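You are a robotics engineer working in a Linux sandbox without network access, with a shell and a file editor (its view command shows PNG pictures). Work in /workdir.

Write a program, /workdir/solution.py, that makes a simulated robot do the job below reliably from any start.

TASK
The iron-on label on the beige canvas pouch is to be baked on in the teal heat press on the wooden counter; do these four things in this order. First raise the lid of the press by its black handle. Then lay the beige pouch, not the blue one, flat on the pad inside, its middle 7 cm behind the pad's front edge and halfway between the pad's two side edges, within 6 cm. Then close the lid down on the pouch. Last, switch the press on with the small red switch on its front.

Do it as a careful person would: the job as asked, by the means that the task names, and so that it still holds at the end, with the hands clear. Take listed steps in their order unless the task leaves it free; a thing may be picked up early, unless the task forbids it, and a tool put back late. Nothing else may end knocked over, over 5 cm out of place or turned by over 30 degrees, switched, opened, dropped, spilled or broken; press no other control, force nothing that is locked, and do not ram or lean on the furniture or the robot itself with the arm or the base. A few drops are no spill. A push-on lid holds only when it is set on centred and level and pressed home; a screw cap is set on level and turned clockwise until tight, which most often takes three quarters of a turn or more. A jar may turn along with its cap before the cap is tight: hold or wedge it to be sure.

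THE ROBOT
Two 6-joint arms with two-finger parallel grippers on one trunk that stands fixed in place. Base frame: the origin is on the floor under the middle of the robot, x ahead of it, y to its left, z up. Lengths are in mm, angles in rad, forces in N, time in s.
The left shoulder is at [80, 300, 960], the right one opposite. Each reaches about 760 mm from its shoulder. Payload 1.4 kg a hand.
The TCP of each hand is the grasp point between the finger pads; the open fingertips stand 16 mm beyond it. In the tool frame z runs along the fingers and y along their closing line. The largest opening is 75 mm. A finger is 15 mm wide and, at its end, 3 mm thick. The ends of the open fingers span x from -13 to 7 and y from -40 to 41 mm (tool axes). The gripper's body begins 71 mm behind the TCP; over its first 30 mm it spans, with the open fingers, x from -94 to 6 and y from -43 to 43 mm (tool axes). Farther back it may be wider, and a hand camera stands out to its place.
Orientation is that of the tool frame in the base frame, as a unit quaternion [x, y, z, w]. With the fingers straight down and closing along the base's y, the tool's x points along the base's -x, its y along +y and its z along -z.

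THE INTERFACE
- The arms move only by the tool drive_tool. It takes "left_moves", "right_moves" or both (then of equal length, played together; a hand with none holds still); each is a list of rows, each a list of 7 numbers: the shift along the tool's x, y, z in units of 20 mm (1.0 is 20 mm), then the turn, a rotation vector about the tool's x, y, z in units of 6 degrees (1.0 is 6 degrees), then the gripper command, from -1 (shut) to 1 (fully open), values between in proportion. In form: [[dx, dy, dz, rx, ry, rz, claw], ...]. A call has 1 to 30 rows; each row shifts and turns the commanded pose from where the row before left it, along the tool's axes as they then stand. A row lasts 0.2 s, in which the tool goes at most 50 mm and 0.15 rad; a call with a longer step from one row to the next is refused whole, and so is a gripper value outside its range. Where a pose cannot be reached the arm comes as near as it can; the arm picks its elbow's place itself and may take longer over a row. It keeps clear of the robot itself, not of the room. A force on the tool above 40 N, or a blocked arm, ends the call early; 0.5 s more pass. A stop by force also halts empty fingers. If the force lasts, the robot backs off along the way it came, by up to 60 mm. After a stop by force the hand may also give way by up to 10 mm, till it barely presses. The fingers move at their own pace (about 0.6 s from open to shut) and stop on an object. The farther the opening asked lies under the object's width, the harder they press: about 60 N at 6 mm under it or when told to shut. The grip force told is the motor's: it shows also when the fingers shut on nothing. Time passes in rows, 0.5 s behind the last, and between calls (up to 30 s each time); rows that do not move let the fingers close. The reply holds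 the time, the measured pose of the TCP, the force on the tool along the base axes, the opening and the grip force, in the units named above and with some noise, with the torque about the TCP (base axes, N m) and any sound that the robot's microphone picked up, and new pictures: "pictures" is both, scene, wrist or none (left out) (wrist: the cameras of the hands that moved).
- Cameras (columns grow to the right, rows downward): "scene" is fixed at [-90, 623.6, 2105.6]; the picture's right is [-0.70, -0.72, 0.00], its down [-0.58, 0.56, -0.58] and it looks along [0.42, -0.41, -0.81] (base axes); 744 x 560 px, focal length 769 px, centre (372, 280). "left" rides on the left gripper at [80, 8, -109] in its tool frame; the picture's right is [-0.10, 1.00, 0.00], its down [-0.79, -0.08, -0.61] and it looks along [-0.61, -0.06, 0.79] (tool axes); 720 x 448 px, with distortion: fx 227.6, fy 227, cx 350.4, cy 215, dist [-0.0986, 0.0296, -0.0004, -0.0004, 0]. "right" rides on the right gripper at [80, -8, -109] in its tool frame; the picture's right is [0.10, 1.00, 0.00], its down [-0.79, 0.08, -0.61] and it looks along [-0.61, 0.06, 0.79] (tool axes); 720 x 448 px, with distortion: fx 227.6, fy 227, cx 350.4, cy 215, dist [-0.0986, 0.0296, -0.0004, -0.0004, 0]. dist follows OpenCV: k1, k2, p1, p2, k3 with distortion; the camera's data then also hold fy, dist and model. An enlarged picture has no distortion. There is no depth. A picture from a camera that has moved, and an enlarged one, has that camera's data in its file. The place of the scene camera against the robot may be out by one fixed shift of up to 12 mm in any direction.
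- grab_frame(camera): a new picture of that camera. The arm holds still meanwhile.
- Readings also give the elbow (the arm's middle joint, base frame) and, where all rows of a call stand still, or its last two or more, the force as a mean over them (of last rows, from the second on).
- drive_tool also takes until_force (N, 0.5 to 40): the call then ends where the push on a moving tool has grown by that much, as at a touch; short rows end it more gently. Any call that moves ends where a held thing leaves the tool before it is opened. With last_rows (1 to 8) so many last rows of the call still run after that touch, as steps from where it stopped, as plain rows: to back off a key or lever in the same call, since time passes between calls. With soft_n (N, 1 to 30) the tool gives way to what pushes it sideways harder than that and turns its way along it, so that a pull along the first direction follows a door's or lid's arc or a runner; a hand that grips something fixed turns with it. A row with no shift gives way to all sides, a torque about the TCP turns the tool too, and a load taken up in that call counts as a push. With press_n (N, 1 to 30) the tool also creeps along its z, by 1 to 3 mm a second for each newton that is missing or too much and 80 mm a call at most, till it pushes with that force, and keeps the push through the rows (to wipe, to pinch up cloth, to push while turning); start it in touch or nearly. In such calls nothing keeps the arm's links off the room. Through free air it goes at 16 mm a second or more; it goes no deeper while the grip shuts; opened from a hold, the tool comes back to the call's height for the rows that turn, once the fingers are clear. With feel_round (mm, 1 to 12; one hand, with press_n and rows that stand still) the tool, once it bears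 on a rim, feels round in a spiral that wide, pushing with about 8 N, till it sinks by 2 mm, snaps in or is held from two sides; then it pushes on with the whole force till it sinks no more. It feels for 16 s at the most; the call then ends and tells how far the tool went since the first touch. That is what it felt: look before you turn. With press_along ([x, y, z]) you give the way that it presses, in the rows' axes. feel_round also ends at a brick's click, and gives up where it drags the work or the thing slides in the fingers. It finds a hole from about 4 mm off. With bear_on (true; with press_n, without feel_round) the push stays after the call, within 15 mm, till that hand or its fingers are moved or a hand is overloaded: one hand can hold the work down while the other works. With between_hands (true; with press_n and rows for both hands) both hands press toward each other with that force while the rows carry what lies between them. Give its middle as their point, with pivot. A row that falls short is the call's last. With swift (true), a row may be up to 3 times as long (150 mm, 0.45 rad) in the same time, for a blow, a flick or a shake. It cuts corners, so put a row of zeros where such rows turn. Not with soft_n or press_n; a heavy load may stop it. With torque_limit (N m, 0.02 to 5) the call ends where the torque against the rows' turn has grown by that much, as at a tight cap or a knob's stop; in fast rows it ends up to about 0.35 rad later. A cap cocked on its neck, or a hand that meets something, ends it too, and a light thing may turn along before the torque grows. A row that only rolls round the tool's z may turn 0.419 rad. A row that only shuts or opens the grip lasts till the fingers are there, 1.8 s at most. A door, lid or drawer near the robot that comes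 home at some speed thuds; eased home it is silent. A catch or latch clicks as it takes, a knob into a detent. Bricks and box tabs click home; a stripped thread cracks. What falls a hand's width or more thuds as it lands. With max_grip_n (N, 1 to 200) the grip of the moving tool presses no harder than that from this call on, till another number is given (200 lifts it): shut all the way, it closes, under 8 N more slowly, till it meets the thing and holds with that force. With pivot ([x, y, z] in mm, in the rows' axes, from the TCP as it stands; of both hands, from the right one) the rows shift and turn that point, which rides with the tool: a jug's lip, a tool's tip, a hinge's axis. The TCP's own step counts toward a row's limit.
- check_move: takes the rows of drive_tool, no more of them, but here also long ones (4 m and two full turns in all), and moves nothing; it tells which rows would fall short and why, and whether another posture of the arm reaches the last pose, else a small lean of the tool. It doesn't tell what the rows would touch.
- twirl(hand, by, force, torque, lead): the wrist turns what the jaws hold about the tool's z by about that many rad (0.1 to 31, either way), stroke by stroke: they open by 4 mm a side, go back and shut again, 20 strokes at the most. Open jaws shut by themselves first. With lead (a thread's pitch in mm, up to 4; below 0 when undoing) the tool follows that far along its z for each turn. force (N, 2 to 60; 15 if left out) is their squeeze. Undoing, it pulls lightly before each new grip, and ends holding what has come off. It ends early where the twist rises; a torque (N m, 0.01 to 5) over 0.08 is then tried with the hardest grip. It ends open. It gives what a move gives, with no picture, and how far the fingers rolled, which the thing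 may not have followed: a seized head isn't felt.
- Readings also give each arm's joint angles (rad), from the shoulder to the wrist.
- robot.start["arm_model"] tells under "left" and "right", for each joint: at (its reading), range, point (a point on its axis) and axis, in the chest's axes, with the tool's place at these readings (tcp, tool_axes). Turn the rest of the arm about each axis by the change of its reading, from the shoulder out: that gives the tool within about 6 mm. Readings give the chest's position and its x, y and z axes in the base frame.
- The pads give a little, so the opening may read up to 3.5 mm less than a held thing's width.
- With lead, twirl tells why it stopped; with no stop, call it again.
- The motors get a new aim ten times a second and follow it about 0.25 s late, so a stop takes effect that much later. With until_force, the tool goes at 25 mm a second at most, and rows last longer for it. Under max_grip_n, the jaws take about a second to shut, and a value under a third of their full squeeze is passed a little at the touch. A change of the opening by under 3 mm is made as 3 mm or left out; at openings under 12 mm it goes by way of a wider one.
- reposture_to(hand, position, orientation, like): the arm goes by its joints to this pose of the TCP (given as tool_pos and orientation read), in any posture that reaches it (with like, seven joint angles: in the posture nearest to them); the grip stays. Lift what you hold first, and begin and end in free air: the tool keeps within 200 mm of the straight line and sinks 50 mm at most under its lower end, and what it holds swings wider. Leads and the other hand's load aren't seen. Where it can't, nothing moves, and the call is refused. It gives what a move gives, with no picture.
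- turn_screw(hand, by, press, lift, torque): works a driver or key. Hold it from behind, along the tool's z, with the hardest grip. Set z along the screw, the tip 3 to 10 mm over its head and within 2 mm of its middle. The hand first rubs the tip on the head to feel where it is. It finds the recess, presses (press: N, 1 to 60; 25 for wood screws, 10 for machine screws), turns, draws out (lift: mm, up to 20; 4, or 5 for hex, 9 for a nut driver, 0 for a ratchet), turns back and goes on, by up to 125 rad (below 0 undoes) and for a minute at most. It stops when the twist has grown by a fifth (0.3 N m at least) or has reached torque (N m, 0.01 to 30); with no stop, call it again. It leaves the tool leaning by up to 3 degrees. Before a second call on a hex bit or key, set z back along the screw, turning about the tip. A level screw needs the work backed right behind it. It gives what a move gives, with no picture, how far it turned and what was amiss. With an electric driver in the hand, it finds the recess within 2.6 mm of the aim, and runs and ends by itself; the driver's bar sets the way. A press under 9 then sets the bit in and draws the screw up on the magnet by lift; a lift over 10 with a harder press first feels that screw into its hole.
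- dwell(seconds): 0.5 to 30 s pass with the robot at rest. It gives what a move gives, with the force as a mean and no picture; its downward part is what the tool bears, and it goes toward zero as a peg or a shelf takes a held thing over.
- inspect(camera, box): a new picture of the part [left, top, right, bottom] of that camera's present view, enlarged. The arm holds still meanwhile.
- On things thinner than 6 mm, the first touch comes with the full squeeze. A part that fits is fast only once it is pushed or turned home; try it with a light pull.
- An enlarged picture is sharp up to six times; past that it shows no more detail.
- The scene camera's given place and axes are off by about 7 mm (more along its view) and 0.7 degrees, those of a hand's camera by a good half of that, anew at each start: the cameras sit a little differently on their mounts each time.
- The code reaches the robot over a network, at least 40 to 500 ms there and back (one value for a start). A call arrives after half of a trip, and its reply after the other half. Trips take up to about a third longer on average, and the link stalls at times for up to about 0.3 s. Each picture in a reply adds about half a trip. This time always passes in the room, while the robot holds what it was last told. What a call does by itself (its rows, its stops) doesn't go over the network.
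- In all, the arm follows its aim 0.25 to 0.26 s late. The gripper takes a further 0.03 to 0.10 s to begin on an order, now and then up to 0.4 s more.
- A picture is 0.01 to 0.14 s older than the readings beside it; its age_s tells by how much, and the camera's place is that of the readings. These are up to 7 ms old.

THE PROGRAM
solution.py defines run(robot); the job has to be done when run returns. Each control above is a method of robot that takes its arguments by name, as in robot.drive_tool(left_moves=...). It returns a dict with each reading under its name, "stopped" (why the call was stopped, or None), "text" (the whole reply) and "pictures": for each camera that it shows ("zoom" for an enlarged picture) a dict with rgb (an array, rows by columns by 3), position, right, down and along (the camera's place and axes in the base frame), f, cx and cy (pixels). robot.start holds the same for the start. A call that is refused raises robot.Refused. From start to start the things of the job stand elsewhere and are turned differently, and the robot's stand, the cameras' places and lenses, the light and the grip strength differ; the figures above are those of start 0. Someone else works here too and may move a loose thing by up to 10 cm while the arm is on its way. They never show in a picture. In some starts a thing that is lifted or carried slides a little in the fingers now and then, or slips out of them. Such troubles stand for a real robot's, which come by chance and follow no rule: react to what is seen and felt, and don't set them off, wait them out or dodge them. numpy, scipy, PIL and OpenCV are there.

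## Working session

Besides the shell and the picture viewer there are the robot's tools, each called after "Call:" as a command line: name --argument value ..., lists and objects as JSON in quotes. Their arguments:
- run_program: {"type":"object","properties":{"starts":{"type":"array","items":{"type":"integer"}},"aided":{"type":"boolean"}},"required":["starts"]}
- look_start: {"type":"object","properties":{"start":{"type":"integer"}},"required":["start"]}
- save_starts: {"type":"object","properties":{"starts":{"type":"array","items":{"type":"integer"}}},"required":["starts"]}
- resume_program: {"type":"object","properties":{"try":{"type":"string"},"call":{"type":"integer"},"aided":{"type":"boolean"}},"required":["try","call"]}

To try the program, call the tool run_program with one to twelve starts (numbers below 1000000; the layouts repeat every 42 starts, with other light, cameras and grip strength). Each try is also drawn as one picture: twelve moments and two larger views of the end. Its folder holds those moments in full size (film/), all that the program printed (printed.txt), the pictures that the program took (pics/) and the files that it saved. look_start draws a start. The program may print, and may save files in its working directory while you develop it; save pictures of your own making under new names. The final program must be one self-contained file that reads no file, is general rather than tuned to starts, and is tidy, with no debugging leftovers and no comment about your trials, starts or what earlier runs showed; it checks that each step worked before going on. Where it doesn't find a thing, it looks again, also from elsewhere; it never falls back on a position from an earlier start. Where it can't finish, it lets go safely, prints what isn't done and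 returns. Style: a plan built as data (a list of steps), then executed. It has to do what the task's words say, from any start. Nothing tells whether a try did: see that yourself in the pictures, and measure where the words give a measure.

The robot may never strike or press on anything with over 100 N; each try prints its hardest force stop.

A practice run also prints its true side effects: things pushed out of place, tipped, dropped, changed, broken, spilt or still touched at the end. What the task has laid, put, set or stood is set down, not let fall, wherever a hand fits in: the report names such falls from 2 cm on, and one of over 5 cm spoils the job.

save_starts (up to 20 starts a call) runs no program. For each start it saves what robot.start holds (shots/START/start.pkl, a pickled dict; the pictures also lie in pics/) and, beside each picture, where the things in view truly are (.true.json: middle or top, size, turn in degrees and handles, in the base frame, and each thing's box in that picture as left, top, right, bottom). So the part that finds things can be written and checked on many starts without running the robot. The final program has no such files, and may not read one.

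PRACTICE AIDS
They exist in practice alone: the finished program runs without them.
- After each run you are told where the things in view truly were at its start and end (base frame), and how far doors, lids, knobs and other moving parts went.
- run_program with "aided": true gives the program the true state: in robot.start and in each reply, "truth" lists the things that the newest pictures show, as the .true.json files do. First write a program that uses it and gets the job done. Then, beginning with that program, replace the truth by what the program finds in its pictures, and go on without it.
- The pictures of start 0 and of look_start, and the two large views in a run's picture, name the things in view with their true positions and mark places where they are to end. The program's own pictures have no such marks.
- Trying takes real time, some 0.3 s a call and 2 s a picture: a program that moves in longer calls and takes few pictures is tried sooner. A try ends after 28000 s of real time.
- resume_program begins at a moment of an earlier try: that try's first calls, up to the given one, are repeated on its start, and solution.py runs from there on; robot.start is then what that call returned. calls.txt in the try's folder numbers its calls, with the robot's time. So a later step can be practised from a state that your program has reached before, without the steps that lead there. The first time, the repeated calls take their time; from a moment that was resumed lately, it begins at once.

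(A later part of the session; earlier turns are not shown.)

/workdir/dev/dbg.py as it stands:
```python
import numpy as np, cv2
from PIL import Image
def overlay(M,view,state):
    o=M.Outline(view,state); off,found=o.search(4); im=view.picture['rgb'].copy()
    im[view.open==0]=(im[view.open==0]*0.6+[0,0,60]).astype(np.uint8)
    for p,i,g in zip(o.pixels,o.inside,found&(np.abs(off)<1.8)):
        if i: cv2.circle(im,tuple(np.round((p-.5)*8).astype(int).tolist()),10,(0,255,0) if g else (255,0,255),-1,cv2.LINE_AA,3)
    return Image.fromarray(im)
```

```bash
cd /workdir; sed -n 420,830p dev/main.py
```

```text
        ray = axes @ [(column - picture["cx"]) / picture["f"], (row - picture["cy"]) / picture["f"], 1]
        for height in (750, 850, 950):
            middle = eye + ray * (height + MIDDLE[2] - eye[2]) / ray[2]
            if ray[2] > 0 or np.linalg.norm(middle[:2]) > 1300:
                continue
            for yaw in np.arctan2(middle[1], middle[0]) + np.radians(np.arange(-84, 85, 6)):
                frame = turn(W, yaw)
                origin = middle - frame @ MIDDLE
                view.eye = view.pivot = (eye - origin) @ frame
                view.axes = frame.T @ axes
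                score = Outline(view, state, spacing=20.0).agreement(shifts, 8)
                guesses.append((score.max(), view.eye + shifts[score.argmax(), :3], view.axes))
    best = None
    for _, view.eye, view.axes in sorted(guesses, key=lambda guess: -guess[0])[:5]:
        view.pivot = MIDDLE
        spread = {**camera_spread(50, 0.7), "turn_w": 6}
        match = refine(view, state, state, spread, (14, 10, 7, 5, 4, 3))
        if best is None or match.good.sum() > best[0].good.sum():
            best = match, *view.pose(correction_in(match.state))
    if best is None or best[0].good.sum() < 90:
        return None
    _, local_eye, local_axes = best
    frame = axes @ local_axes.T
    middle = eye + frame @ (MIDDLE - local_eye)
    frame = turn(W, np.arctan2(frame[1, 0], frame[0, 0]))
    return middle - frame @ MIDDLE, frame


def label_spots(view, state, level, u_range, v_range):
    """Where, on a level surface, a pale square lies within a warmer rim: (score, u, v, yaw).

    The other pouch's label lies within a bluer rim and so does not count.
    """
    cell = 4.0
    us, vs = np.arange(*u_range, cell), np.arange(*v_range, cell)
    grid = np.stack(np.meshgrid(us, vs, [level], indexing="ij"), -1).reshape(-1, 3)
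    pixels, inside = view.project(grid, correction_in(state))
    red, green, blue = (view.sample(view.rgb[..., k], pixels).reshape(len(us), -1) + 5 for k in range(3))
    usable = (inside.reshape(red.shape) & (red > 75) & (green < 1.12 * red) & (green > 0.62 * red)
              & (blue < 1.25 * red)).astype(np.float32)
    paleness = np.log(blue) - 0.75 * np.log(red)

    def moments(kernel):
        share, first, second = (cv2.filter2D(usable * paleness ** power, -1, kernel / kernel.sum(),
                                             borderType=cv2.BORDER_CONSTANT) for power in range(3))
        mean = first / np.maximum(share, 1e-3)
        return share, mean, np.sqrt(np.maximum(second / np.maximum(share, 1e-3) - mean ** 2, 0))

    a, b = np.mgrid[-27:28, -27:28] * cell
    scores, yaws = [], np.arange(0, 90, 7.5)
    for cos, sin in zip(np.cos(np.radians(yaws)), np.sin(np.radians(yaws))):
        distance = np.maximum(np.abs(a * cos + b * sin), np.abs(b * cos - a * sin))
        inner = moments((distance < LABEL_HALF - 5).astype(np.float32))
        rim = moments(((distance > LABEL_HALF + 5) & (distance < POUCH_HALF[1] - 2)).astype(np.float32))
        seen = np.minimum(inner[0], rim[0]).clip(0)
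        scores.append((seen > 0.35) * seen ** 0.5 * (inner[1] - rim[1]) / (inner[2] + rim[2] + 0.08))
    scores = np.array(scores)
    spots = []
    for _ in range(3):
        k, i, j = np.unravel_index(scores.argmax(), scores.shape)
        if scores[k, i, j] > 0.5:
            spots.append((scores[k, i, j], us[i], vs[j], yaws[k]))
        scores[:, max(i - 15, 0):i + 16, max(j - 15, 0):j + 16] = 0
    return spots


def rim_colours(view, state, yaw):
    """Going outward along yaw: the change of colour from label to rim, and where a short side ends.

    None if too little of that side is in view.
    """
    centre, axes = pouch_pose({**state, "pouch_yaw": yaw})
    correction = correction_in(state)
    eye = view.pose(correction)[0]
    press = stacked(model(without_pouch(state)))
    colours, visible = [], True
    for distance in (LABEL_HALF - 9, POUCH_HALF[1] - 10, POUCH_HALF[1] + 8):
        strip = [(distance + a, b, POUCH_HALF[2]) for a in (-3, 0, 3) for b in range(-45, 46, 3)]
        points = centre + np.array(strip) @ axes.T
        pixels, inside = view.project(points, correction)
        visible = visible & inside & (first_hit(eye, points - eye, press)[0] > 0.99)
        colours.append(np.log(view.rgb[view.index(pixels)] + 5))
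    return np.median(np.diff(colours, axis=0)[:, visible], axis=1) if visible.sum() > 20 else None


def pouch_yaw(view, state):
    """Which way the pouch's length runs, given its label; None unless a beige rim is seen round it."""
    steps = [[], []]
    for quarter in range(4):
        changes = rim_colours(view, state, state["pouch_yaw"] + 90 * quarter)
        if changes is not None:
            (red, _, blue), further = changes
            if -0.8 < red < -0.02 and -0.7 < blue - red < -0.08:
                steps[quarter % 2].append(np.linalg.norm(further - 0.7 * further.mean()))
    if sum(map(len, steps)) < 3:
        return None
    least = [min(pair) for pair in steps]
    if max(least) < 1.7 * min(least) + 0.005:
        return None
    return state["pouch_yaw"] + 90 * np.argmin(least)


def pouch_spread(shift, angle):
    return {"pouch_u": shift, "pouch_v": shift, "pouch_yaw": angle}


def shows_label(match, least):
    label = match.good[match.names == "label"]
    return label.sum() >= max(least, 0.6 * len(label))


def find_pouch(view, state, spread):
    """A match with the beige pouch on the counter or on the pad, or None."""
    state = without_pouch(state)
    surfaces = [(0.0, (state["edge"] - 80, 520), (-800, 200))]
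    if state["lid"] > 20:
        surfaces.append((PAD_TOP, (PAD_FRONT - 90, PAD_BACK + 20), (-220, 220)))
    spots = [(*spot, level) for level, *ranges in surfaces
             for spot in label_spots(view, state, level + 2 * POUCH_HALF[2], *ranges)]
    for _, u, v, yaw, level in sorted(spots, reverse=True):
        guess = {**state, **dict(zip(POUCH_KEYS, (u, v, level + POUCH_HALF[2], yaw)))}
        prior = {key: value for key, value in guess.items() if key not in CAMERA_KEYS}
        match = refine(view, guess, prior, {**spread, **pouch_spread(40, 15)}, (12, 9, 7, 5, 4))
        match.state["pouch_yaw"] = pouch_yaw(view, match.state) if shows_label(match, 20) else None
        if match.state["pouch_yaw"] is not None:
            return match
    return None


# -------------------------------------------------------------------------------------- arms

class Chain:
    """An arm's six joints in the press's frame, from the robot's own model of them."""

    def __init__(self, start, hand, origin, frame):
        data = start["arm_model"][hand]
        chest = frame.T @ np.array(start["chest axes"]).T
        offset = (np.array(start["chest position"]) - origin) @ frame
        self.moving = [k for k, (low, high) in enumerate(data["range"]) if high > low]
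        self.home = np.array(data["at"])[self.moving]
        self.low, self.high = np.array(data["range"])[self.moving].T
        self.points = offset + np.array(data["point"])[self.moving] @ chest.T
        self.axes = np.array([unit(chest @ data["axis"][k]) for k in self.moving])
        self.tcp = offset + chest @ data["tcp"]
        self.tool = Rotation.from_matrix(chest @ np.array(data["tool_axes"]).T).as_matrix()
        self.straight = self.home[2] - angle_about(self.axes[1], *np.diff(self.points[1:4], axis=0))

    def forward(self, joints):
        """The tool's pose, and a point on each joint's axis."""
        spin, shift, points = np.eye(3), np.zeros(3), []
        for point, axis, angle in zip(self.points, self.axes, joints - self.home):
            points.append(shift + spin @ point)
            spin = spin @ turn(axis, angle)
            shift = points[-1] - spin @ point
        return (shift + spin @ self.tcp, spin @ self.tool), np.array(points)

    def inverse(self, position, axes):
        """The joint angles for a pose, elbow up, or None if it is too far away."""
        at, about, across = self.points, self.axes, self.axes[1]
        wrist_home = at[5] + about[5] * ((at[4] - at[5]) @ about[5])
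        spin = axes @ self.tool.T
        wrist = position + spin @ (wrist_home - self.tcp)
        swing = angle_about(about[0], wrist_home - at[0], wrist - at[0])
        back = turn(about[0], -swing)
        wrist, pointing = at[0] + back @ (wrist - at[0]), back @ spin @ about[5]
        yaw = ((np.arcsin(np.clip(pointing @ across, -1, 1)) - np.arcsin(about[5] @ across))
               * np.sign(np.cross(about[4], about[5]) @ across))
        tilt = angle_about(across, turn(about[4], yaw) @ about[5], pointing)
        span = wrist - turn(across, tilt) @ (wrist_home - at[3]) - at[1]
        upper, fore = at[2] - at[1], at[3] - at[2]
        cosine = (span @ span - upper @ upper - fore @ fore) / (2 * np.linalg.norm(upper) * np.linalg.norm(fore))
        if abs(cosine) > 1:
            return None
        elbow = np.arccos(cosine) - angle_about(across, upper, fore)
        lift = angle_about(across, upper + turn(across, elbow) @ fore, span)
        rest = (turn(across, tilt) @ turn(about[4], yaw)).T @ back @ spin
        roll = angle_about(about[5], about[4], rest @ about[4])
        joints = self.home + [swing, lift, elbow, tilt - lift - elbow, yaw, roll]
        middle = (self.low + self.high) / 2
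        return (joints - middle + np.pi) % (2 * np.pi) - np.pi + middle

    def margin(self, joints):
        """How far (rad) the joints are from their stops, and the arm from being stretched out."""
        return min((joints - self.low).min(), (self.high - joints).min(), joints[2] - self.straight - 0.25)


class Arm:
    """One arm. Its poses are true ones: the readings with the correction that its camera found."""

    def __init__(self, cell, hand):
        self.cell, self.hand = cell, hand
        self.chain = Chain(cell.robot.start, hand, cell.origin, cell.frame)
        self.shift, self.spin, self.doubt = np.zeros(3), np.eye(3), 18.0
        outward = np.sign(self.chain.axes[0] @ W) * (1 if hand == "left" else -1)
        self.parked = PARKED * [outward, 1, 1, 1, 1, 1]
        self.opening = FULL_OPENING
        self.load = None
        self.way_back = None

    def read(self, name):
        return self.cell.readings[f"{self.hand}_{name}"]

    @property
    def joints(self):
        return np.array(self.read("joint angles"))[self.chain.moving]

    @property
    def pose(self):
        position = (np.array(self.read("tool_pos")) - self.cell.origin) @ self.cell.frame
        axes = self.cell.frame.T @ Rotation.from_quat(self.read("orientation")).as_matrix()
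        return position + self.shift, self.spin @ axes

    def pose_at(self, joints):
        (position, axes), _ = self.chain.forward(joints)
        return position + self.shift, self.spin @ axes

    def solve(self, pose):
        joints = self.chain.inverse(pose[0] - self.shift, self.spin.T @ pose[1])
        return joints if joints is not None and self.chain.margin(joints) > 0.02 else None

    def is_near(self, pose, distance, angle):
        position, axes = self.pose
        return (np.linalg.norm(pose[0] - position) < distance
                and np.linalg.norm(rotation_vector(axes.T @ pose[1])) < np.radians(angle))

    def spheres(self, joints, opening, tips=True):
        """Centres and radii of spheres that cover the arm from its elbow on."""
        (position, axes), at = self.chain.forward(joints)
        wrist = at[5] + axes[:, 2] * ((at[4] - at[5]) @ axes[:, 2])
        links = np.vstack([np.linspace(at[2], at[3], 6), wrist, wrist + 1.8 * (at[4] - wrist)])
        hand = np.vstack(gripper_hulls(opening) + [[(85, 0, -113), (40, 0, -120), (-44, 0, -135)]])
        radii = np.r_[np.full(len(links), 44), np.zeros(len(hand) - 3), 24, 15, 35]
        keep = np.r_[np.full(len(links), True), tips | (hand[:, 2] < -70) | (hand[:, 0] < -45)]
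        centres = np.vstack([links - position, hand @ axes.T]) @ self.spin.T + position + self.shift
        return centres[keep], radii[keep]

    def room(self, joints, opening, boxes, tips=True):
        """The gap between the arm and the nearest box."""
        centres, radii = self.spheres(joints, opening, tips)
        return (distances(centres, boxes) - radii).min()

    def drive(self, poses, step, **options):
        """Go through poses from where the tool is, at most step (mm) a row; why it stopped, or None."""
        rows, last = [], self.pose
        claw = 2 * self.opening / FULL_OPENING - 1
        for pose in poses:
            for position, axes in between(last, pose, step, min(0.13, step / 120)):
                rows.append([*(position - last[0]) @ last[1] / 20,
                             *np.degrees(rotation_vector(last[1].T @ axes)) / 6, claw])
                last = position, axes
        for first in range(0, len(rows), 30):
            moves = {f"{self.hand}_moves": np.array(rows[first:first + 30]).tolist()}
            reply = self.cell.call("drive_tool", **moves, **options)
            if reply["stopped"]:
                return reply["stopped"]
        return None

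    def follow(self, poses, step=25):
        stopped = self.drive(poses, step)
        if stopped:
            raise Setback(stopped)

    def nudge(self, shift, step=8):
        position, axes = self.pose
        self.follow([(position + shift, axes)], step)

    def reach(self, pose, step=12, tolerance=3.0):
        """Go straight to a pose, then make up for what the soft joints left out."""
        self.follow([pose], step)
        for _ in range(3):
            if self.is_near(pose, tolerance, 1.5):
                break
            self.follow([pose], 8)

    def grip(self, opening, force=200):
        self.opening = opening
        for _ in range(2):
            if not self.drive([self.pose], 1, max_grip_n=force):
                break

    def route(self, goal, opening):
        """Joint angles along a free way to a goal: the direct one, or one by way of a tucked arm."""
        start = self.joints
        boxes = self.cell.obstacles(self.cell.state, [arm for arm in self.cell.arms if arm is not self])
        ends = [(self.pose_at(joints)[0], self.room(joints, opening, boxes)) for joints in (start, goal)]

        def is_free(joints):
            position = self.pose_at(joints)[0]
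            wanted = min(30, *(room + 0.15 * np.linalg.norm(position - end) for end, room in ends))
            return self.room(joints, opening, boxes) > wanted - 3

        random = np.random.default_rng(0)
        ways = [[start, goal]]
        for share in np.repeat(np.linspace(0.1, 1, 10), 25):
            vias = []
            for end in (start, goal):
                tucked = np.r_[end[0], PARKED[1:5], end[5]]
                via = end + share * random.uniform(0, 1.3, 6) * (tucked - end) + random.normal(0, 0.25 * share, 6)
                vias.append(np.clip(via, self.chain.low + 0.1, self.chain.high - 0.1))
            ways.append([start, *vias, goal])
        for way in sorted(ways, key=lambda way: np.linalg.norm(np.diff(way, axis=0), axis=1).sum()):
            path = np.vstack([np.linspace(a, b, int(np.abs(b - a).max() / 0.06) + 2)[1:]
                              for a, b in zip(way, way[1:])])
            if all(map(is_free, path[::5])) and all(map(is_free, path)):
                return path
        raise Setback(f"the {self.hand} arm has no free way")

    def travel(self, goal, opening):
        path = self.route(goal, max(opening, self.opening))
        self.opening = opening
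        self.follow([self.pose_at(joints) for joints in path], 42)

    def is_parked(self):
        return np.abs(self.joints - self.parked).max() < 0.3

    def park(self):
        if not self.is_parked():
            self.travel(self.parked, self.opening)

    def let_go(self):
        """Put down what the hand holds, open it and draw it back from the work."""
        if self.way_back is None:
            return
        (poses, opening, retreat), self.way_back = self.way_back, None
        if self.read("width") > EMPTY:
            self.drive(poses, 12)
        self.grip(opening)
        self.load = None
        position, axes = self.pose
        self.drive([(position + shift, axes) for shift in retreat], 14)


# -------------------------------------------------------------------------------------- cell

Move = namedtuple("Move", "cost arm opening poses lids", defaults=[None])


class Cell:
    """The robot, and what it knows of the press and the pouch."""

    def __init__(self, robot):
        self.robot, self.readings, self.clicks = robot, dict(robot.start), 0
        self.origin, self.frame = self.locate_press()
        self.arms = [Arm(self, hand) for hand in ("left", "right")]
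        self.tried = Counter()
        self.state = {"lid": 0.0, "switch": 0.0, "edge": -70.0}
        view = self.view("scene")
        fit = refine(view, self.state, self.state, camera_spread(10, 1), (7, 5, 4, 3)).state
        self.scene_correction = {key: fit[key] for key in CAMERA_KEYS}
        fit["edge"] = scan(view, fit, "edge", np.arange(-160, -20, 2.0))
        self.state["edge"] = refine(view, fit, fit, {"edge": 5}, (4, 3)).state["edge"]
        self.survey()

    def call(self, control, **arguments):
        reply = getattr(self.robot, control)(**arguments)
        self.readings.update(reply)
        self.clicks += "click" in reply["text"]
        return reply

    def picture(self, camera):
        return self.call("grab_frame", camera=camera)["pictures"][camera]

    def locate_press(self):
        """Seek the press with each camera, raising the hands between the rounds."""
        for _ in range(3):
            for camera in ("scene", "left", "right"):
                found = find_press(self.picture(camera))
                if found:
                    return found
            rise = {f"{hand}_moves": [[*Rotation.from_quat(self.readings[f"{hand}_orientation"]).inv()
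                                       .apply([-0.3, 0, 1]).tolist(), 0, 0, 0, 1]] * 4 for hand in ("left", "right")}
            self.call("drive_tool", **rise)
        raise Setback("the press is not to be seen")

    def view(self, camera, arm=None):
        picture = self.picture(camera)
        eye, axes = (picture["position"] - self.origin) @ self.frame, self.frame.T @ camera_axes(picture)
        if arm is None:
            return View(picture, eye, axes, MIDDLE)
        position, tool = arm.pose
        view = View(picture, position + arm.spin @ (eye + arm.shift - position), arm.spin @ axes, position)
        for hull in gripper_hulls(arm.read("width")) + ([] if arm.load is None else [arm.load]):
            view.hide(position + hull @ tool.T)
        return view

    def survey(self):
        """Measure lid and pouch with the scene camera; whether it saw the pouch."""
        view = self.view("scene")
        state = {**without_pouch(self.state), **self.scene_correction}
        state["lid"] = scan(view, state, "lid", [state["lid"], *np.arange(0, 58, 2.0)])
        match = refine(view, state, state, {"lid": 2}, (5, 4, 3))
        if match.good[match.names == "lid"].sum() >= 15:
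            self.state["lid"] = match.state["lid"]
        held = any(arm.load is not None for arm in self.arms)
        match = None if held else find_pouch(view, {**state, "lid": self.state["lid"]}, {})
        if match:
            self.state.update({key: match.state[key] for key in POUCH_KEYS})
        return match is not None

    def look(self, arm):
        """Measure with the scene camera and the hand's: the hand's true pose, lid, switch and pouch."""
        seen = self.survey()
        view = self.view(arm.hand, arm)
        spread = {**camera_spread(arm.doubt, arm.doubt / 4), "lid": 0.7}
        if seen:
            match = register(view, self.state, {**spread, **pouch_spread(2.5, 1)})
        else:
            match = register(view, without_pouch(self.state), spread)
            found = None if arm.load is not None else find_pouch(view, match.state, spread)
            if found is None and "pouch_u" in self.state:
                kept = refine(view, {**self.state, **match.state}, self.state,
```

```bash
cd /workdir; sed -n 830,1245p dev/main.py
```

```text
                kept = refine(view, {**self.state, **match.state}, self.state,
                              {**spread, **pouch_spread(3, 1.5)}, (9, 7, 5, 4))
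                found = kept if shows_label(kept, 12) else None
            match = found or match
        if match.weights @ match.good < max(25, 0.35 * match.weights.sum()):
            raise Setback(f"the {arm.hand} hand's picture does not show the press clearly")
        correction = correction_in(match.state)
        arm.shift = arm.shift + correction[:3]
        arm.spin = Rotation.from_rotvec(np.radians(correction[3:])).as_matrix() @ arm.spin
        arm.doubt = 10.0
        self.state = {key: value for key, value in match.state.items() if key not in CAMERA_KEYS}
        return view, match

    def obstacles(self, state, arms=()):
        """The press, the counter, room for what else stands on it, the robot's trunk and given arms."""
        def block(low, high, origin=np.zeros(3), axes=np.eye(3)):
            low, high = np.array(low, float), np.array(high, float)
            return Box("", None, origin + axes @ (low + high) / 2, axes, (high - low) / 2, 0)

        edge, base = state["edge"], (-self.origin @ self.frame, self.frame.T)
        boxes = model(state) + [
            block((edge, -2000, -900), (700, 2000, 0)),
            block((edge + 30, 230, 0), (700, 2000, 140)),
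            block((edge, -2000, 0), (700, -490, 25)),
            block((-90, -390, 0), (150, 390, 900), *base),
            block((-60, -60, 0), (60, 60, 2100), *base),
        ]
        for arm in arms:
            centres, radii = arm.spheres(arm.joints, arm.opening)
            boxes += [block(centre - 45, centre + 45) for centre in [*centres[radii > 0], arm.pose[0]]]
        return stacked(boxes)

    def choose(self, plan, keys):
        """Of the moves that plan makes from the keys, the one that suits an arm best: (cost, key, move)."""
        best, scenery = (np.inf, None, None), {}
        moves = [(move.cost + self.tried[plan.__name__, key], key, move)
                 for key in keys for move in [plan(*key)] if move]
        for cost, key, move in sorted(moves, key=lambda entry: entry[0]):
            if cost >= best[0]:
                break
            arm, postures = move.arm, []
            for pose in move.poses:
                postures.append(arm.solve(pose))
                if postures[-1] is None:
                    break
            if postures[-1] is None:
                continue
            margin = min(map(arm.chain.margin, postures))
            cost += 4 * max(0, 1 - margin / 0.35) ** 2 + 0.15 * np.abs(postures[0] - arm.joints).max()
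            cost += 0 if arm.is_near(move.poses[0], 60, 10) else 1
            if cost >= best[0]:
                continue
            room = np.inf
            for joints, lid in zip(postures, move.lids or [self.state["lid"]] * len(postures)):
                if lid not in scenery:
                    scenery[lid] = self.obstacles({**without_pouch(self.state), "lid": lid})
                room = min(room, arm.room(joints, move.opening, scenery[lid], tips=False))
            cost += 4 * max(0, 1 - room / 25) ** 2
            if room > 4 and cost < best[0]:
                best = cost, key, move
        return best

    def approach(self, plan, keys):
        """Take a hand to the viewpoint of the best move and look; choose again until the choice stands."""
        looked = None
        for _ in range(4):
            _, key, move = self.choose(plan, keys)
            if move is None:
                raise Setback("no arm can reach it")
            if move.arm is looked and move.arm.is_near(move.poses[0], 60, 10):
                self.tried[plan.__name__, key] += 0.4
                return key, move
            for arm in self.arms:
                if arm is not move.arm:
                    arm.park()
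            try:
                move.arm.travel(move.arm.solve(move.poses[0]), move.opening)
                self.look(move.arm)
            except Setback:
                self.tried[plan.__name__, key] += 2
                raise
            looked = move.arm
        raise Setback("the view keeps changing")

    def pouch(self):
        if "pouch_u" not in self.state:
            raise Setback("the pouch is not where it was")
        return pouch_pose(self.state)


# ------------------------------------------------------------------------------------- steps

def shifted(pose, shift):
    return pose[0] + shift, pose[1]


def backed(pose, distance):
    return shifted(pose, -distance * pose[1][:, 2])


def swing_lid(cell, target):
    """Take the handle between the jaws and lead it round the hinge to the target angle."""
    rising = target > cell.state["lid"]
    depth = 3 if rising else 15

    def on_bar(lid, side, yaw, pitch, tipping, v):
        axes = turn(V, np.radians(tipping * lid / LID_AIM)) @ tool_axes(pitch, yaw, side, across=V)
        return bar_at(lid) + v * V + depth * axes[:, 2], axes

    def handle(arm, side, yaw, pitch, tipping, v):
        lids = np.linspace(cell.state["lid"], max(target, 0), 4)
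        poses = [on_bar(lid, side, yaw, pitch, tipping, v) for lid in lids]
        cost = (yaw / 45) ** 2 + (v / 50) ** 2 + (LID_AIM - tipping) / 60 + ((pitch - 15) / 30) ** 2
        return Move(cost, arm, 56, [backed(poses[0], 90), *poses, backed(poses[-1], 80)], [lids[0], *lids, lids[-1]])

    keys = list(itertools.product(cell.arms, (1, -1), range(-45, 46, 15), (0, 10, 20, 30), (-40, -20, 0, 20), (-25, 0, 25)))
    key, move = cell.approach(handle, keys)
    arm = move.arm
    arm.reach(backed(move.poses[1], 45), tolerance=5)
    cell.look(arm)
    move = handle(*key)
    arm.way_back = [], move.opening, [-75 * move.poses[1][1][:, 2]]
    arm.reach(move.poses[1], step=8)
    arm.grip(0, force=20)
    if abs(arm.read("width") - BAR_WIDTH) > 6:
        raise Setback("the handle is not between the fingers")
    arm.way_back = [], move.opening, [-75 * move.poses[-1][1][:, 2]]
    lid = cell.state["lid"]
    if rising:
        arm.follow([on_bar(angle, *key[1:]) for angle in np.linspace(lid, target, 22)[1:]], 20)
    else:
        gently = min(lid, 8)
        arm.follow([on_bar(angle, *key[1:]) for angle in np.linspace(lid, gently, 18)[1:]], 20)
        arm.follow([on_bar(angle, *key[1:]) for angle in np.linspace(gently, target, 18)[1:]], 6)
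    arm.let_go()
    cell.look(arm)


def search_pouch(cell):
    """Look for the pouch from above, part by part of the counter."""
    for spot in SEARCH_SPOTS:
        def gaze(arm, side, yaw, pitch, distance):
            pose = np.array(spot, float), tool_axes(pitch, yaw, side)
            return Move(((pitch - 45) / 20) ** 2 + (distance / 300), arm, 0,
                        [shifted(backed(pose, distance), -40 * pose[1][:, 0])])

        if "pouch_u" in cell.state:
            return
        cell.approach(gaze, list(itertools.product(cell.arms, (1, -1), range(-60, 61, 20), (30, 45, 60), (220, 300))))
    cell.pouch()


def slide_pouch(cell, destination):
    """Press the shut fingers on the pouch's middle and slide it along what it lies on."""
    def stroke(arm, side, yaw, pitch):
        centre, _ = cell.pouch()
        axes = tool_axes(pitch, yaw, side)
        touch = centre + (POUCH_HALF[2] + 2) * W - axes @ (-3, 0, FINGER_TIP), axes
        end = shifted(touch, np.r_[destination - centre[:2], 0])
        cost = ((pitch - 45) / 20) ** 2 + (yaw / 70) ** 2
        return Move(cost, arm, 0, [shifted(backed(touch, 100), 50 * W), touch, end, shifted(backed(end, 100), 50 * W)])

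    level = cell.state["pouch_w"]
    key, move = cell.approach(stroke, list(itertools.product(cell.arms, (1, -1), range(-60, 61, 15), (35, 45, 55, 65))))
    arm = move.arm
    arm.reach(shifted(move.poses[1], 30 * W), step=20, tolerance=6)
    before = cell.pouch()[0]
    cell.look(arm)
    if np.linalg.norm(cell.pouch()[0] - before) > 15 or cell.state["pouch_w"] != level:
        raise Setback("the pouch has been moved")
    _, touch, end, away = stroke(*key).poses
    arm.way_back = [], 0, [60 * W]
    arm.follow([shifted(touch, -PRESS_DEPTH * W)], 7)
    pressed = arm.pose[0]
    way = end[0] - touch[0]
    for _ in range(3):
        left = (pressed + way - arm.pose[0]) * (1, 1, 0)
        if left @ unit(way) > 5:
            arm.nudge(left)
    arm.nudge((PRESS_DEPTH + 25) * W, 12)
    arm.way_back = None
    arm.follow([away])
    cell.look(arm)


def pinch_pose(centre, axes, edge, side, yaw, pitch, v):
    """Jaws round the part of a pouch that overhangs the counter, and how far they overlap it."""
    tool = tool_axes(pitch, yaw, side)
    ahead = turn(W, np.radians(yaw)) @ U
    corners = np.array([(-13, 0, FINGER_TIP), (7, 0, FINGER_TIP)]) @ tool.T
    position = np.array([edge - EDGE_GAP - corners[:, 0].max(), centre[1] + v, centre[2]])
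    local, backward = (position + corners - centre) @ axes[:, :2], -ahead @ axes[:, :2]
    if (np.abs(local) > POUCH_HALF[:2] - 8).any():
        return None, 0
    overlap = ((POUCH_HALF[:2] - np.sign(backward) * local) / np.maximum(np.abs(backward), 1e-6)).min()
    far_end = (centre - position) @ ahead + np.abs(ahead @ axes) @ POUCH_HALF
    return (position + far_end * np.tan(np.radians(pitch)) * W, tool), overlap


def laying_poses(hold, side, yaw, pitch):
    """Above and on the pad for a pouch held at `hold` (tool axes), and how far it stays short of the goal."""
    tool = tool_axes(pitch, yaw, side)
    tips = np.array([(-13, 0, FINGER_TIP), (7, 0, FINGER_TIP)]) @ tool[0]
    u, v = GOAL - tool[:2] @ hold
    short = max(0, u + tips.max() + PAD_GAP - PAD_FRONT)
    w = PAD_TOP + POUCH_HALF[2] + (hold[2] + POUCH_HALF[0]) * np.sin(np.radians(pitch))
    down = np.array([u - short, v, w]), tool
    return [shifted(down, CARRY_HEIGHT * W), down, shifted(down, -70 * turn(W, np.radians(yaw)) @ U)], short


def best_laying(cell, arm, side, hold):
    def laying(yaw, pitch):
        poses, short = laying_poses(hold, side, yaw, pitch)
        return Move((short / 30) ** 2 + (pitch / 5) ** 2 + (yaw / 90) ** 2, arm, 24, poses)

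    return cell.choose(laying, list(itertools.product(range(-60, 61, 10), (0, 4, 8))))


def pinching(cell, centre, arm, side, yaw, pitch, v):
    """The move that takes a pouch lying at centre by its overhang and lifts it over the counter."""
    pose, overlap = pinch_pose(centre, cell.pouch()[1], cell.state["edge"], side, yaw, pitch, v)
    if overlap < 20:
        return None
    hold = (centre - pose[0]) @ tool_axes(0, yaw, side)
    cost = (max(0, 32 - overlap) / 8) ** 2 + (pitch / 5) ** 2 + (hold[0] / 45) ** 2 + (yaw / 60) ** 2
    lifts = [shifted(pose, shift) for shift in ((0, 0, 15), (25, 0, 45), (60, 0, PAD_TOP + CARRY_HEIGHT))]
    return Move(cost, arm, 40, [shifted(backed(pose, 45), 120 * W), backed(pose, overlap + 20), pose, *lifts])


def carry_pouch(cell, pinch, keys):
    """Pinch the pouch's overhang, carry it over counter and press, and set it down on the pad."""
    key, move = cell.approach(pinch, keys)
    arm, side = key[:2]
    arm.reach(shifted(move.poses[1], 65 * W), step=20, tolerance=8)
    cell.look(arm)
    move = pinch(*key)
    if move is None:
        raise Setback("the pouch no longer overhangs there")
    _, before, at, *lifts = move.poses
    centre, axes = cell.pouch()
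    level = np.r_[1, 1, 0] * (at[0] - centre) + centre - at[0]
    arm.reach(shifted(before, level))
    arm.way_back = [], move.opening, [before[0] - at[0]]
    arm.reach(shifted(at, level), step=8)
    arm.reach(at)
    arm.grip(0)
    if not EMPTY < arm.read("width") < 10:
        raise Setback("the pouch is not between the fingers")
    position, tool = arm.pose
    flat = tool_axes(0, np.degrees(np.arctan2(tool[1, 2], tool[0, 2])), side)
    hold = (centre - position) @ flat * (1, 0, 1)
    arm.load = hold + np.array(list(itertools.product((-1, 1), repeat=3))) * POUCH_HALF @ axes.T @ flat
    cell.state = without_pouch(cell.state)
    arm.way_back = [lifts[0], at], move.opening, [before[0] - at[0]]
    _, _, laying = best_laying(cell, arm, side, hold)
    if laying is None:
        raise Setback("the pad is out of reach")
    arm.follow(lifts, 12)
    arm.way_back = [*lifts[::-1], at], move.opening, [before[0] - at[0]]
    above, down, clear = laying.poses
    arm.reach(above, step=20, tolerance=6)
    cell.look(arm)
    if arm.read("width") < EMPTY:
        raise Setback("the pouch has slipped out")
    arm.reach(above, tolerance=4)
    arm.way_back = [], laying.opening, [(PAD_TOP + POUCH_HALF[2] - down[0][2]) * W,
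                                        clear[0] - down[0] + (PAD_TOP + POUCH_HALF[2] - down[0][2]) * W]
    arm.reach(down, step=6, tolerance=4)
    arm.let_go()
    arm.follow([shifted(arm.pose, 90 * W)])
    cell.look(arm)


def move_pouch(cell):
    """Bring the pouch one stage on: to the counter's edge, from there to the pad, there to the goal."""
    search_pouch(cell)
    centre, axes = cell.pouch()
    if centre[2] > PAD_TOP:
        slide_pouch(cell, GOAL)
        return
    nominal = np.array([0, 0, 65.0])
    extra = {(arm, side): best_laying(cell, arm, side, nominal)[0] for arm in cell.arms for side in (1, -1)}
    keys = [(*grip, *rest) for grip in extra if extra[grip] < np.inf
            for rest in itertools.product(range(-45, 46, 15), (0, 4, 8), range(-75, 76, 15))]

    def pinch_from(spot, arm, side, *rest):
        move = pinching(cell, cell.pouch()[0] if spot is None else np.array(spot), arm, side, *rest)
        if move is None:
            return None
        sliding = 0 if spot is None else SLIDE_COST + np.linalg.norm(spot - centre) / 100
        return move._replace(cost=move.cost + extra[arm, side] + sliding)

    def pinch(*key):
        return pinch_from(None, *key)

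    along, across = np.abs(axes[:2]) @ POUCH_HALF
    inside = np.clip(along - 55, *SAFE_INSIDE)
    spots = [(cell.state["edge"] + inside, v, centre[2]) for v in np.arange(-175 - across, -470 + across, -25)]
    _, key, _ = cell.choose(pinch_from, [(spot, *key) for spot in [None, *spots] for key in keys])
    if key is None:
        raise Setback("no arm can take the pouch")
    if key[0] is None:
        carry_pouch(cell, pinch, keys)
    else:
        slide_pouch(cell, np.array(key[0][:2]))


def read_switch(cell, arm):
    view, match = cell.look(arm)
    scores = [Outline(view, {**match.state, "switch": angle}).agreement(correction_in(match.state), 3)
              for angle in (0.0, SWITCH_ON)]
    if abs(scores[1] - scores[0]) > 2:
        cell.state["switch"] = SWITCH_ON * np.argmax(scores)


def flip_switch(cell):
    """Slip the lower fingertip under the switch's lever and lift it."""
    opening = 64

    def shovel(arm, side, yaw, pitch):
        axes = tool_axes(pitch, yaw, side)
        tip = axes @ (-3, 0, FINGER_TIP) - (opening / 2 + 3) * np.sign(axes[2, 1]) * axes[:, 1]
        under = np.array([-4 - 10 * abs(np.sin(np.radians(yaw))), SWITCH_PIVOT[1], 5]) - tip, axes
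        ahead = turn(W, np.radians(yaw)) @ U
        cost = ((pitch - 22) / 6) ** 2 + (yaw / 20) ** 2
        return Move(cost, arm, opening, [shifted(under, 35 * W - 70 * ahead), shifted(under, -32 * ahead), under,
                                         shifted(under, 20 * W)])

    key, move = cell.approach(shovel, list(itertools.product(cell.arms, (1, -1), range(-30, 31, 10), (18, 22, 26))))
    arm, (back, before, under, _) = move.arm, move.poses
    arm.reach(shifted(before, 8 * W))
    read_switch(cell, arm)
    if switch_is_on(cell):
        arm.follow([back])
        return
    arm.reach(before, tolerance=2.5)
    arm.way_back = [], opening, [(back[0] - under[0]) * (1, 1, 0)]
    arm.reach(under, step=6, tolerance=3.5)
    clicks = cell.clicks
    for _ in range(7):
        if cell.clicks == clicks and arm.pose[0][2] < under[0][2] + 16:
            arm.nudge(7 * W, 4)
    arm.let_go()
    read_switch(cell, arm)


def clear_hands(cell):
    for arm in cell.arms:
        arm.park()
    cell.survey()


def lid_is_open(cell):
    return cell.state["lid"] > LID_OPEN


def pouch_is_laid(cell):
    if "pouch_u" not in cell.state:
        return False
    centre, _ = cell.pouch()
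    return centre[2] > PAD_TOP and np.linalg.norm(centre[:2] - GOAL) < GOAL_TOLERANCE


def lid_is_shut(cell):
    return cell.state["lid"] < LID_SHUT


def switch_is_on(cell):
    return cell.state["switch"] == SWITCH_ON


def hands_are_clear(cell):
    return all(arm.is_parked() for arm in cell.arms)


Step = namedtuple("Step", "name is_done act attempts")

PLAN = [
    Step("raise the lid", lid_is_open, partial(swing_lid, target=LID_AIM), 5),
    Step("lay the beige pouch on the pad", pouch_is_laid, move_pouch, 14),
    Step("close the lid", lid_is_shut, partial(swing_lid, target=LID_HOME), 5),
    Step("switch the press on", switch_is_on, flip_switch, 6),
    Step("take the hands away", hands_are_clear, clear_hands, 3),
]


def carry_out(cell, step):
    """Attempt a step until it is seen to be done; whether it is."""
    for _ in range(step.attempts):
        if step.is_done(cell):
            return True
        try:
            step.act(cell)
        except (Setback, cell.robot.Refused) as reason:
            print(f"{step.name}: {reason}; looking again")
            for arm in cell.arms:
                arm.let_go()
            cell.survey()
    return step.is_done(cell)


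def run(robot):
    left = list(PLAN)
    try:
        cell = Cell(robot)
        while left and carry_out(cell, left[0]):
            left.pop(0)
        if left:
            carry_out(cell, PLAN[-1])
    except (Setback, robot.Refused) as reason:
        print(f"stopping: {reason}")
    print("not done: " + ", ".join(step.name for step in left) if left else "all steps are done")
```

```bash
cd /workdir; cat dev/wrap.py; cat dev/lg.sh; cat dev/fake.py; ls runs; cat solution.py
```

```text
"""development wrapper: logs around main.py"""
import sys, time, functools, traceback
sys.path.insert(0,'/workdir/dev')
sys.modules.pop('main',None)
import numpy as np, main as M
from dbg import overlay
np.set_printoptions(precision=1,suppress=True,linewidth=220)
LOG=open('log.txt','w') if not getattr(sys,'offline',0) else sys.stdout
def log(*a): print(*a,file=LOG,flush=True)
def fmt(x):
    if isinstance(x,M.Arm): return x.hand
    if isinstance(x,(tuple,list)): return '('+' '.join(fmt(y) for y in x)+')'
    if isinstance(x,(float,np.floating)): return '%.1f'%x
    return str(x)
def st(s): return ' '.join('%s=%.1f'%(k.replace('pouch_','p'),v) for k,v in s.items() if k not in M.CAMERA_KEYS and k!='edge')
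N=[0]; TR={}
def truth(cell):
    out=''
    for t in cell.readings.get('truth') or []:
        if t['name']=='heat press lid':
            TR['lid']=t['now']; v=M.unit(t['axis']); u=np.array([v[1],-v[0],0]); TR['A']=np.column_stack([u,v,M.W]); TR['O']=np.array(t['pivot'])-TR['A']@M.HINGE
    for t in cell.readings.get('truth') or []:
        if t['name']=='heat press power switch': TR['sw']=t['now']
        if t['name']=='canvas pouch' and 'O' in TR:
            c=(np.array(t['centre'])-TR['O'])@TR['A']
            if abs(c[0]-387)>15: out+=' pouch %s yaw %.0f tilt %s'%(c,(t['yaw']-np.degrees(np.arctan2(TR['A'][1,0],TR['A'][0,0])))%180,t['tilt'])
    return (' | TRUE lid %s sw %s'%(TR.get('lid'),TR.get('sw'))+out) if TR else ''
_call=M.Cell.call
def call(self,control,**kw):
    N[0]+=1; r=_call(self,control,**kw)
    ex=[l for l in r['text'].split('\n') if not l.startswith(('left_','right_','time_s','chest','stops so far')) and 'joints allow' not in l and l.strip()]
    if ex and control!='grab_frame': log('     #%d'%N[0],[e[:200] for e in ex])
    return r
M.Cell.call=call
_drive=M.Arm.drive
def drive(self,poses,step,**kw):
    r=_drive(self,poses,step,**kw); p,R=self.pose
    if poses: log('  #%d %s t=%.0f %s p'%(N[0],self.hand[0],self.cell.readings['time_s'],sys._getframe(1).f_code.co_name[:4]+'/'+sys._getframe(2).f_code.co_name[:6]),p,'err',p-poses[-1][0],np.degrees(M.rotation_vector(R@poses[-1][1].T)),'w',self.read('width'),'F',np.round(self.read('contact_force')),'m %.2f'%self.chain.margin(self.joints),truth(self.cell))
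    return r
M.Arm.drive=drive
_look=M.Cell.look
def look(self,arm):
    try: view,m=_look(self,arm)
    except M.Setback as e: log('LOOK FAILED',N[0],e); raise
    log('LOOK #%d'%N[0],arm.hand,'d',M.correction_in(m.state),'tot',arm.shift,np.degrees(M.rotation_vector(arm.spin)),'good %.0f/%.0f'%(m.weights@m.good,m.weights.sum()),'label %d/%d'%(m.good[m.names=='label'].sum(),(m.names=='label').sum()),st(self.state),truth(self))
    if not getattr(sys,'offline',0): overlay(M,view,m.state).save('ov%03d.jpg'%N[0],quality=85)
    return view,m
M.Cell.look=look
_survey=M.Cell.survey
def survey(self):
    r=_survey(self); log('  survey #%d'%N[0],r,st(self.state),truth(self)); return r
M.Cell.survey=survey
_choose=M.Cell.choose
def choose(self,plan,keys):
    t=time.process_time(); r=_choose(self,plan,keys); log('CHOOSE',plan.__name__,'%.2f'%r[0],fmt(r[1]),r[2] and 'base %.2f margin %.2f'%(r[2].cost,min(r[2].arm.chain.margin(r[2].arm.solve(p)) for p in r[2].poses)),'cpu %.1f'%(time.process_time()-t)); return r
M.Cell.choose=choose
_co=M.carry_out
def co(cell,step):
    log('=====',step.name); return _co(cell,step)
M.carry_out=co
def pr(*a): print(*a); log('!!!',*a)
M.print=pr
def run(robot):
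    try: M.run(robot)
    except Exception: log(traceback.format_exc()); raise
#!/bin/bash
# usage: lg.sh run from to
sed 's/ | TRUE/ |/; s/ switch=0.0//; s/ sw -0.0//; s/ tilt 0//; s/\[ */[/g; s/  */ /g; s/ pw=3.0//' /workdir/runs/$1/log.txt | grep -v 'CHOOSE laying\|survey #' | sed -n "${2:-1},${3:-999}p" | cut -c1-${4:-200}
"""offline kinematic stand-in: perfect arms, no pictures; checks planning only"""
import sys; sys.offline=1
import pickle, json, numpy as np, io
import wrap; M=wrap.M
from scipy.spatial.transform import Rotation as Rot
class Refused(Exception): pass
class Fake:
    Refused=Refused
    def __init__(s,i):
        s.start=pickle.load(open(f'/workdir/shots/{i}/start.pkl','rb')); s.r=dict(s.start); d={}
        for c in ('left','right','scene'):
            for x in json.load(open(f'/workdir/shots/{i}/pics/000_{c}.true.json'))['things']:
                if x['name']!='canvas pouch' or c=='scene': d[x['name']]=x
        l=d['heat press lid']; v=M.unit(l['axis']); u=np.array([v[1],-v[0],0]); s.O=np.array(l['handles'][0])+30*u-170*M.W; s.A=np.column_stack([u,v,M.W])
        p=d['canvas pouch']; s.pouch=(np.array(p['centre'])-s.O)@s.A; s.yaw=p['yaw']-np.degrees(np.arctan2(u[1],u[0])); s.lid=0.; s.sw=0.
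        s.ch={h:M.Chain(s.start,h,np.zeros(3),np.eye(3)) for h in ('left','right')}; s.t=0; s.hold=None
    def drive_tool(s,**kw):
        for h in ('left','right'):
            rows=kw.get(h+'_moves')
            if not rows: continue
            p=np.array(s.r[h+'_tool_pos']); R=Rot.from_quat(s.r[h+'_orientation']).as_matrix(); c=s.ch[h]; arm=[a for a in s.cell.arms if a.hand==h][0]
            for r in rows:
                assert np.linalg.norm(r[:3])*20<=50 and np.radians(6*np.linalg.norm(r[3:6]))<=0.15
                p0=p; p=p+R@r[:3]*20; R=R@Rot.from_rotvec(np.radians(6*np.array(r[3:6]))).as_matrix(); s.t+=0.2
                q=c.inverse(p,R)
                if q is None or c.margin(q)<0: print('   ***** out of reach',h,q)
                P=(p-s.O)@s.A; RR=s.A.T@R; tip=P+16*RR[:,2]; w=(r[6]+1)*37.5
                if w<1:
                    if s.hold is None and np.linalg.norm((P-M.bar_at(s.lid))*[1,0,1])<22 and abs(P[1])<60: s.hold=('bar',np.linalg.norm(0))
                    elif s.hold is None and abs(RR[2,2])<0.3 and abs(P[2]-s.pouch[2])<30 and np.linalg.norm(P-s.pouch)<140 and s.r[h+'_width']>30: s.hold=('pouch',(s.pouch-P)@RR,s.yaw-np.degrees(np.arctan2(RR[1,2],RR[0,2])))
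                    elif s.hold is None and tip[2]<s.pouch[2]-10 and np.linalg.norm(tip-s.pouch)<70 and abs(RR[2,2])>0.4: s.pouch=s.pouch+((p-p0)@s.A)*[1,1,0]
                elif s.hold:
                    if s.hold[0]=='pouch': s.pouch[2]=78 if s.pouch[1]>-140 else 3
                    s.hold=None
                if s.hold and s.hold[0]=='bar': s.lid=max(0,np.degrees(M.angle_about(M.V,M.BAR-M.HINGE,P-M.HINGE)))
                if s.hold and s.hold[0]=='pouch': s.pouch=P+RR@s.hold[1]; s.yaw=s.hold[2]+np.degrees(np.arctan2(RR[1,2],RR[0,2]))
                if abs(w-64)<1 and abs(P[1]+120)<30 and P[0]>-25 and P[2]>55 and P[2]<80: s.sw=40.
                s.r[h+'_width']=w if not s.hold else (19 if s.hold[0]=='bar' else 3.5)
            j=np.array(s.r[h+'_joint angles']); j[c.moving]=q
            s.r.update({h+'_tool_pos':p.tolist(),h+'_orientation':Rot.from_matrix(R).as_quat().tolist(),h+'_joint angles':j.tolist()})
        s.t+=0.7
        return {**s.r,'stopped':None,'text':'','time_s':s.t}
def init(self,robot):
    self.robot,self.readings,self.clicks=robot,dict(robot.start),0; self.origin,self.frame=robot.O,robot.A; robot.cell=self
    self.arms=[M.Arm(self,h) for h in ('left','right')]; self.tried=M.Counter(); self.survey()
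    rng=np.random.default_rng(SEED)
def survey(self):
    r=self.robot; self.state={'lid':r.lid,'switch':r.sw,'edge':-70.}
    if not (r.hold and r.hold[0]=='pouch'): self.state.update(zip(M.POUCH_KEYS,[*r.pouch,r.yaw]))
def look(self,arm,*a,**k): self.survey(); wrap.log('LOOK',wrap.st(self.state))
M.Cell.__init__=init; M.Cell.survey=survey; M.Cell.look=look; M.read_switch=lambda cell,arm: cell.survey(); SEED=0
if __name__=='__main__':
    for i in sys.argv[1:]:
        print('######## start',i); f=Fake(int(i)); M.run(f); print('time',f.t)
004_start0
005_start0
006_start1
006_start21
006_start3
006_start38
006_start42
006_start8
007_start0
008_start0
009_start0
010_start0
011_start0
012_start0
013_start0
import sys; sys.path.insert(0,'/workdir/dev')
import main as M, numpy as np
from scipy.spatial.transform import Rotation as Rot
np.set_printoptions(precision=1,suppress=True,linewidth=220)
LOG=open('log.txt','w')
def log(*a): print(*a,file=LOG,flush=True)
def run(robot):
    S={'r':robot.start}
    def pose(): r=S['r']; return np.array(r['left_tool_pos']),Rot.from_quat(r['left_orientation']).as_matrix()
    p0,R0=pose()
    def go(tag,target,step=10,hold=2,**kw):
        rows=[]; last=pose()
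        for p,ax in M.between(last,(target,R0),step,0.1):
            rows.append([*(p-last[0])@last[1]/20,*np.degrees(M.rotation_vector(last[1].T@ax))/6,-1]); last=p,ax
        rows+=[[0]*6+[-1]]*hold
        r=S['r']=robot.drive_tool(left_moves=np.array(rows).tolist(),**kw)
        lid=[t['now'] for t in r.get('truth') or [] if t['name']=='heat press lid']
        log(tag,'p',pose()[0]-p0,'rot',np.degrees(M.rotation_vector(pose()[1]@R0.T)),'F',r['left_contact_force'],'T',r['left_wrist_torque'],'w',r['left_width'],lid)
        log('    ',[l for l in r['text'].split('\n') if not l.startswith(('left_','right_','time_s','chest','stops so far'))])
        return lid[0] if lid else 0
    for h in (10,15,20,25,30,40,60,75,90,105,120,140):
        if go('up%d'%h,p0+[0.1*h,0,h])>2: break
        go('back',p0)
```

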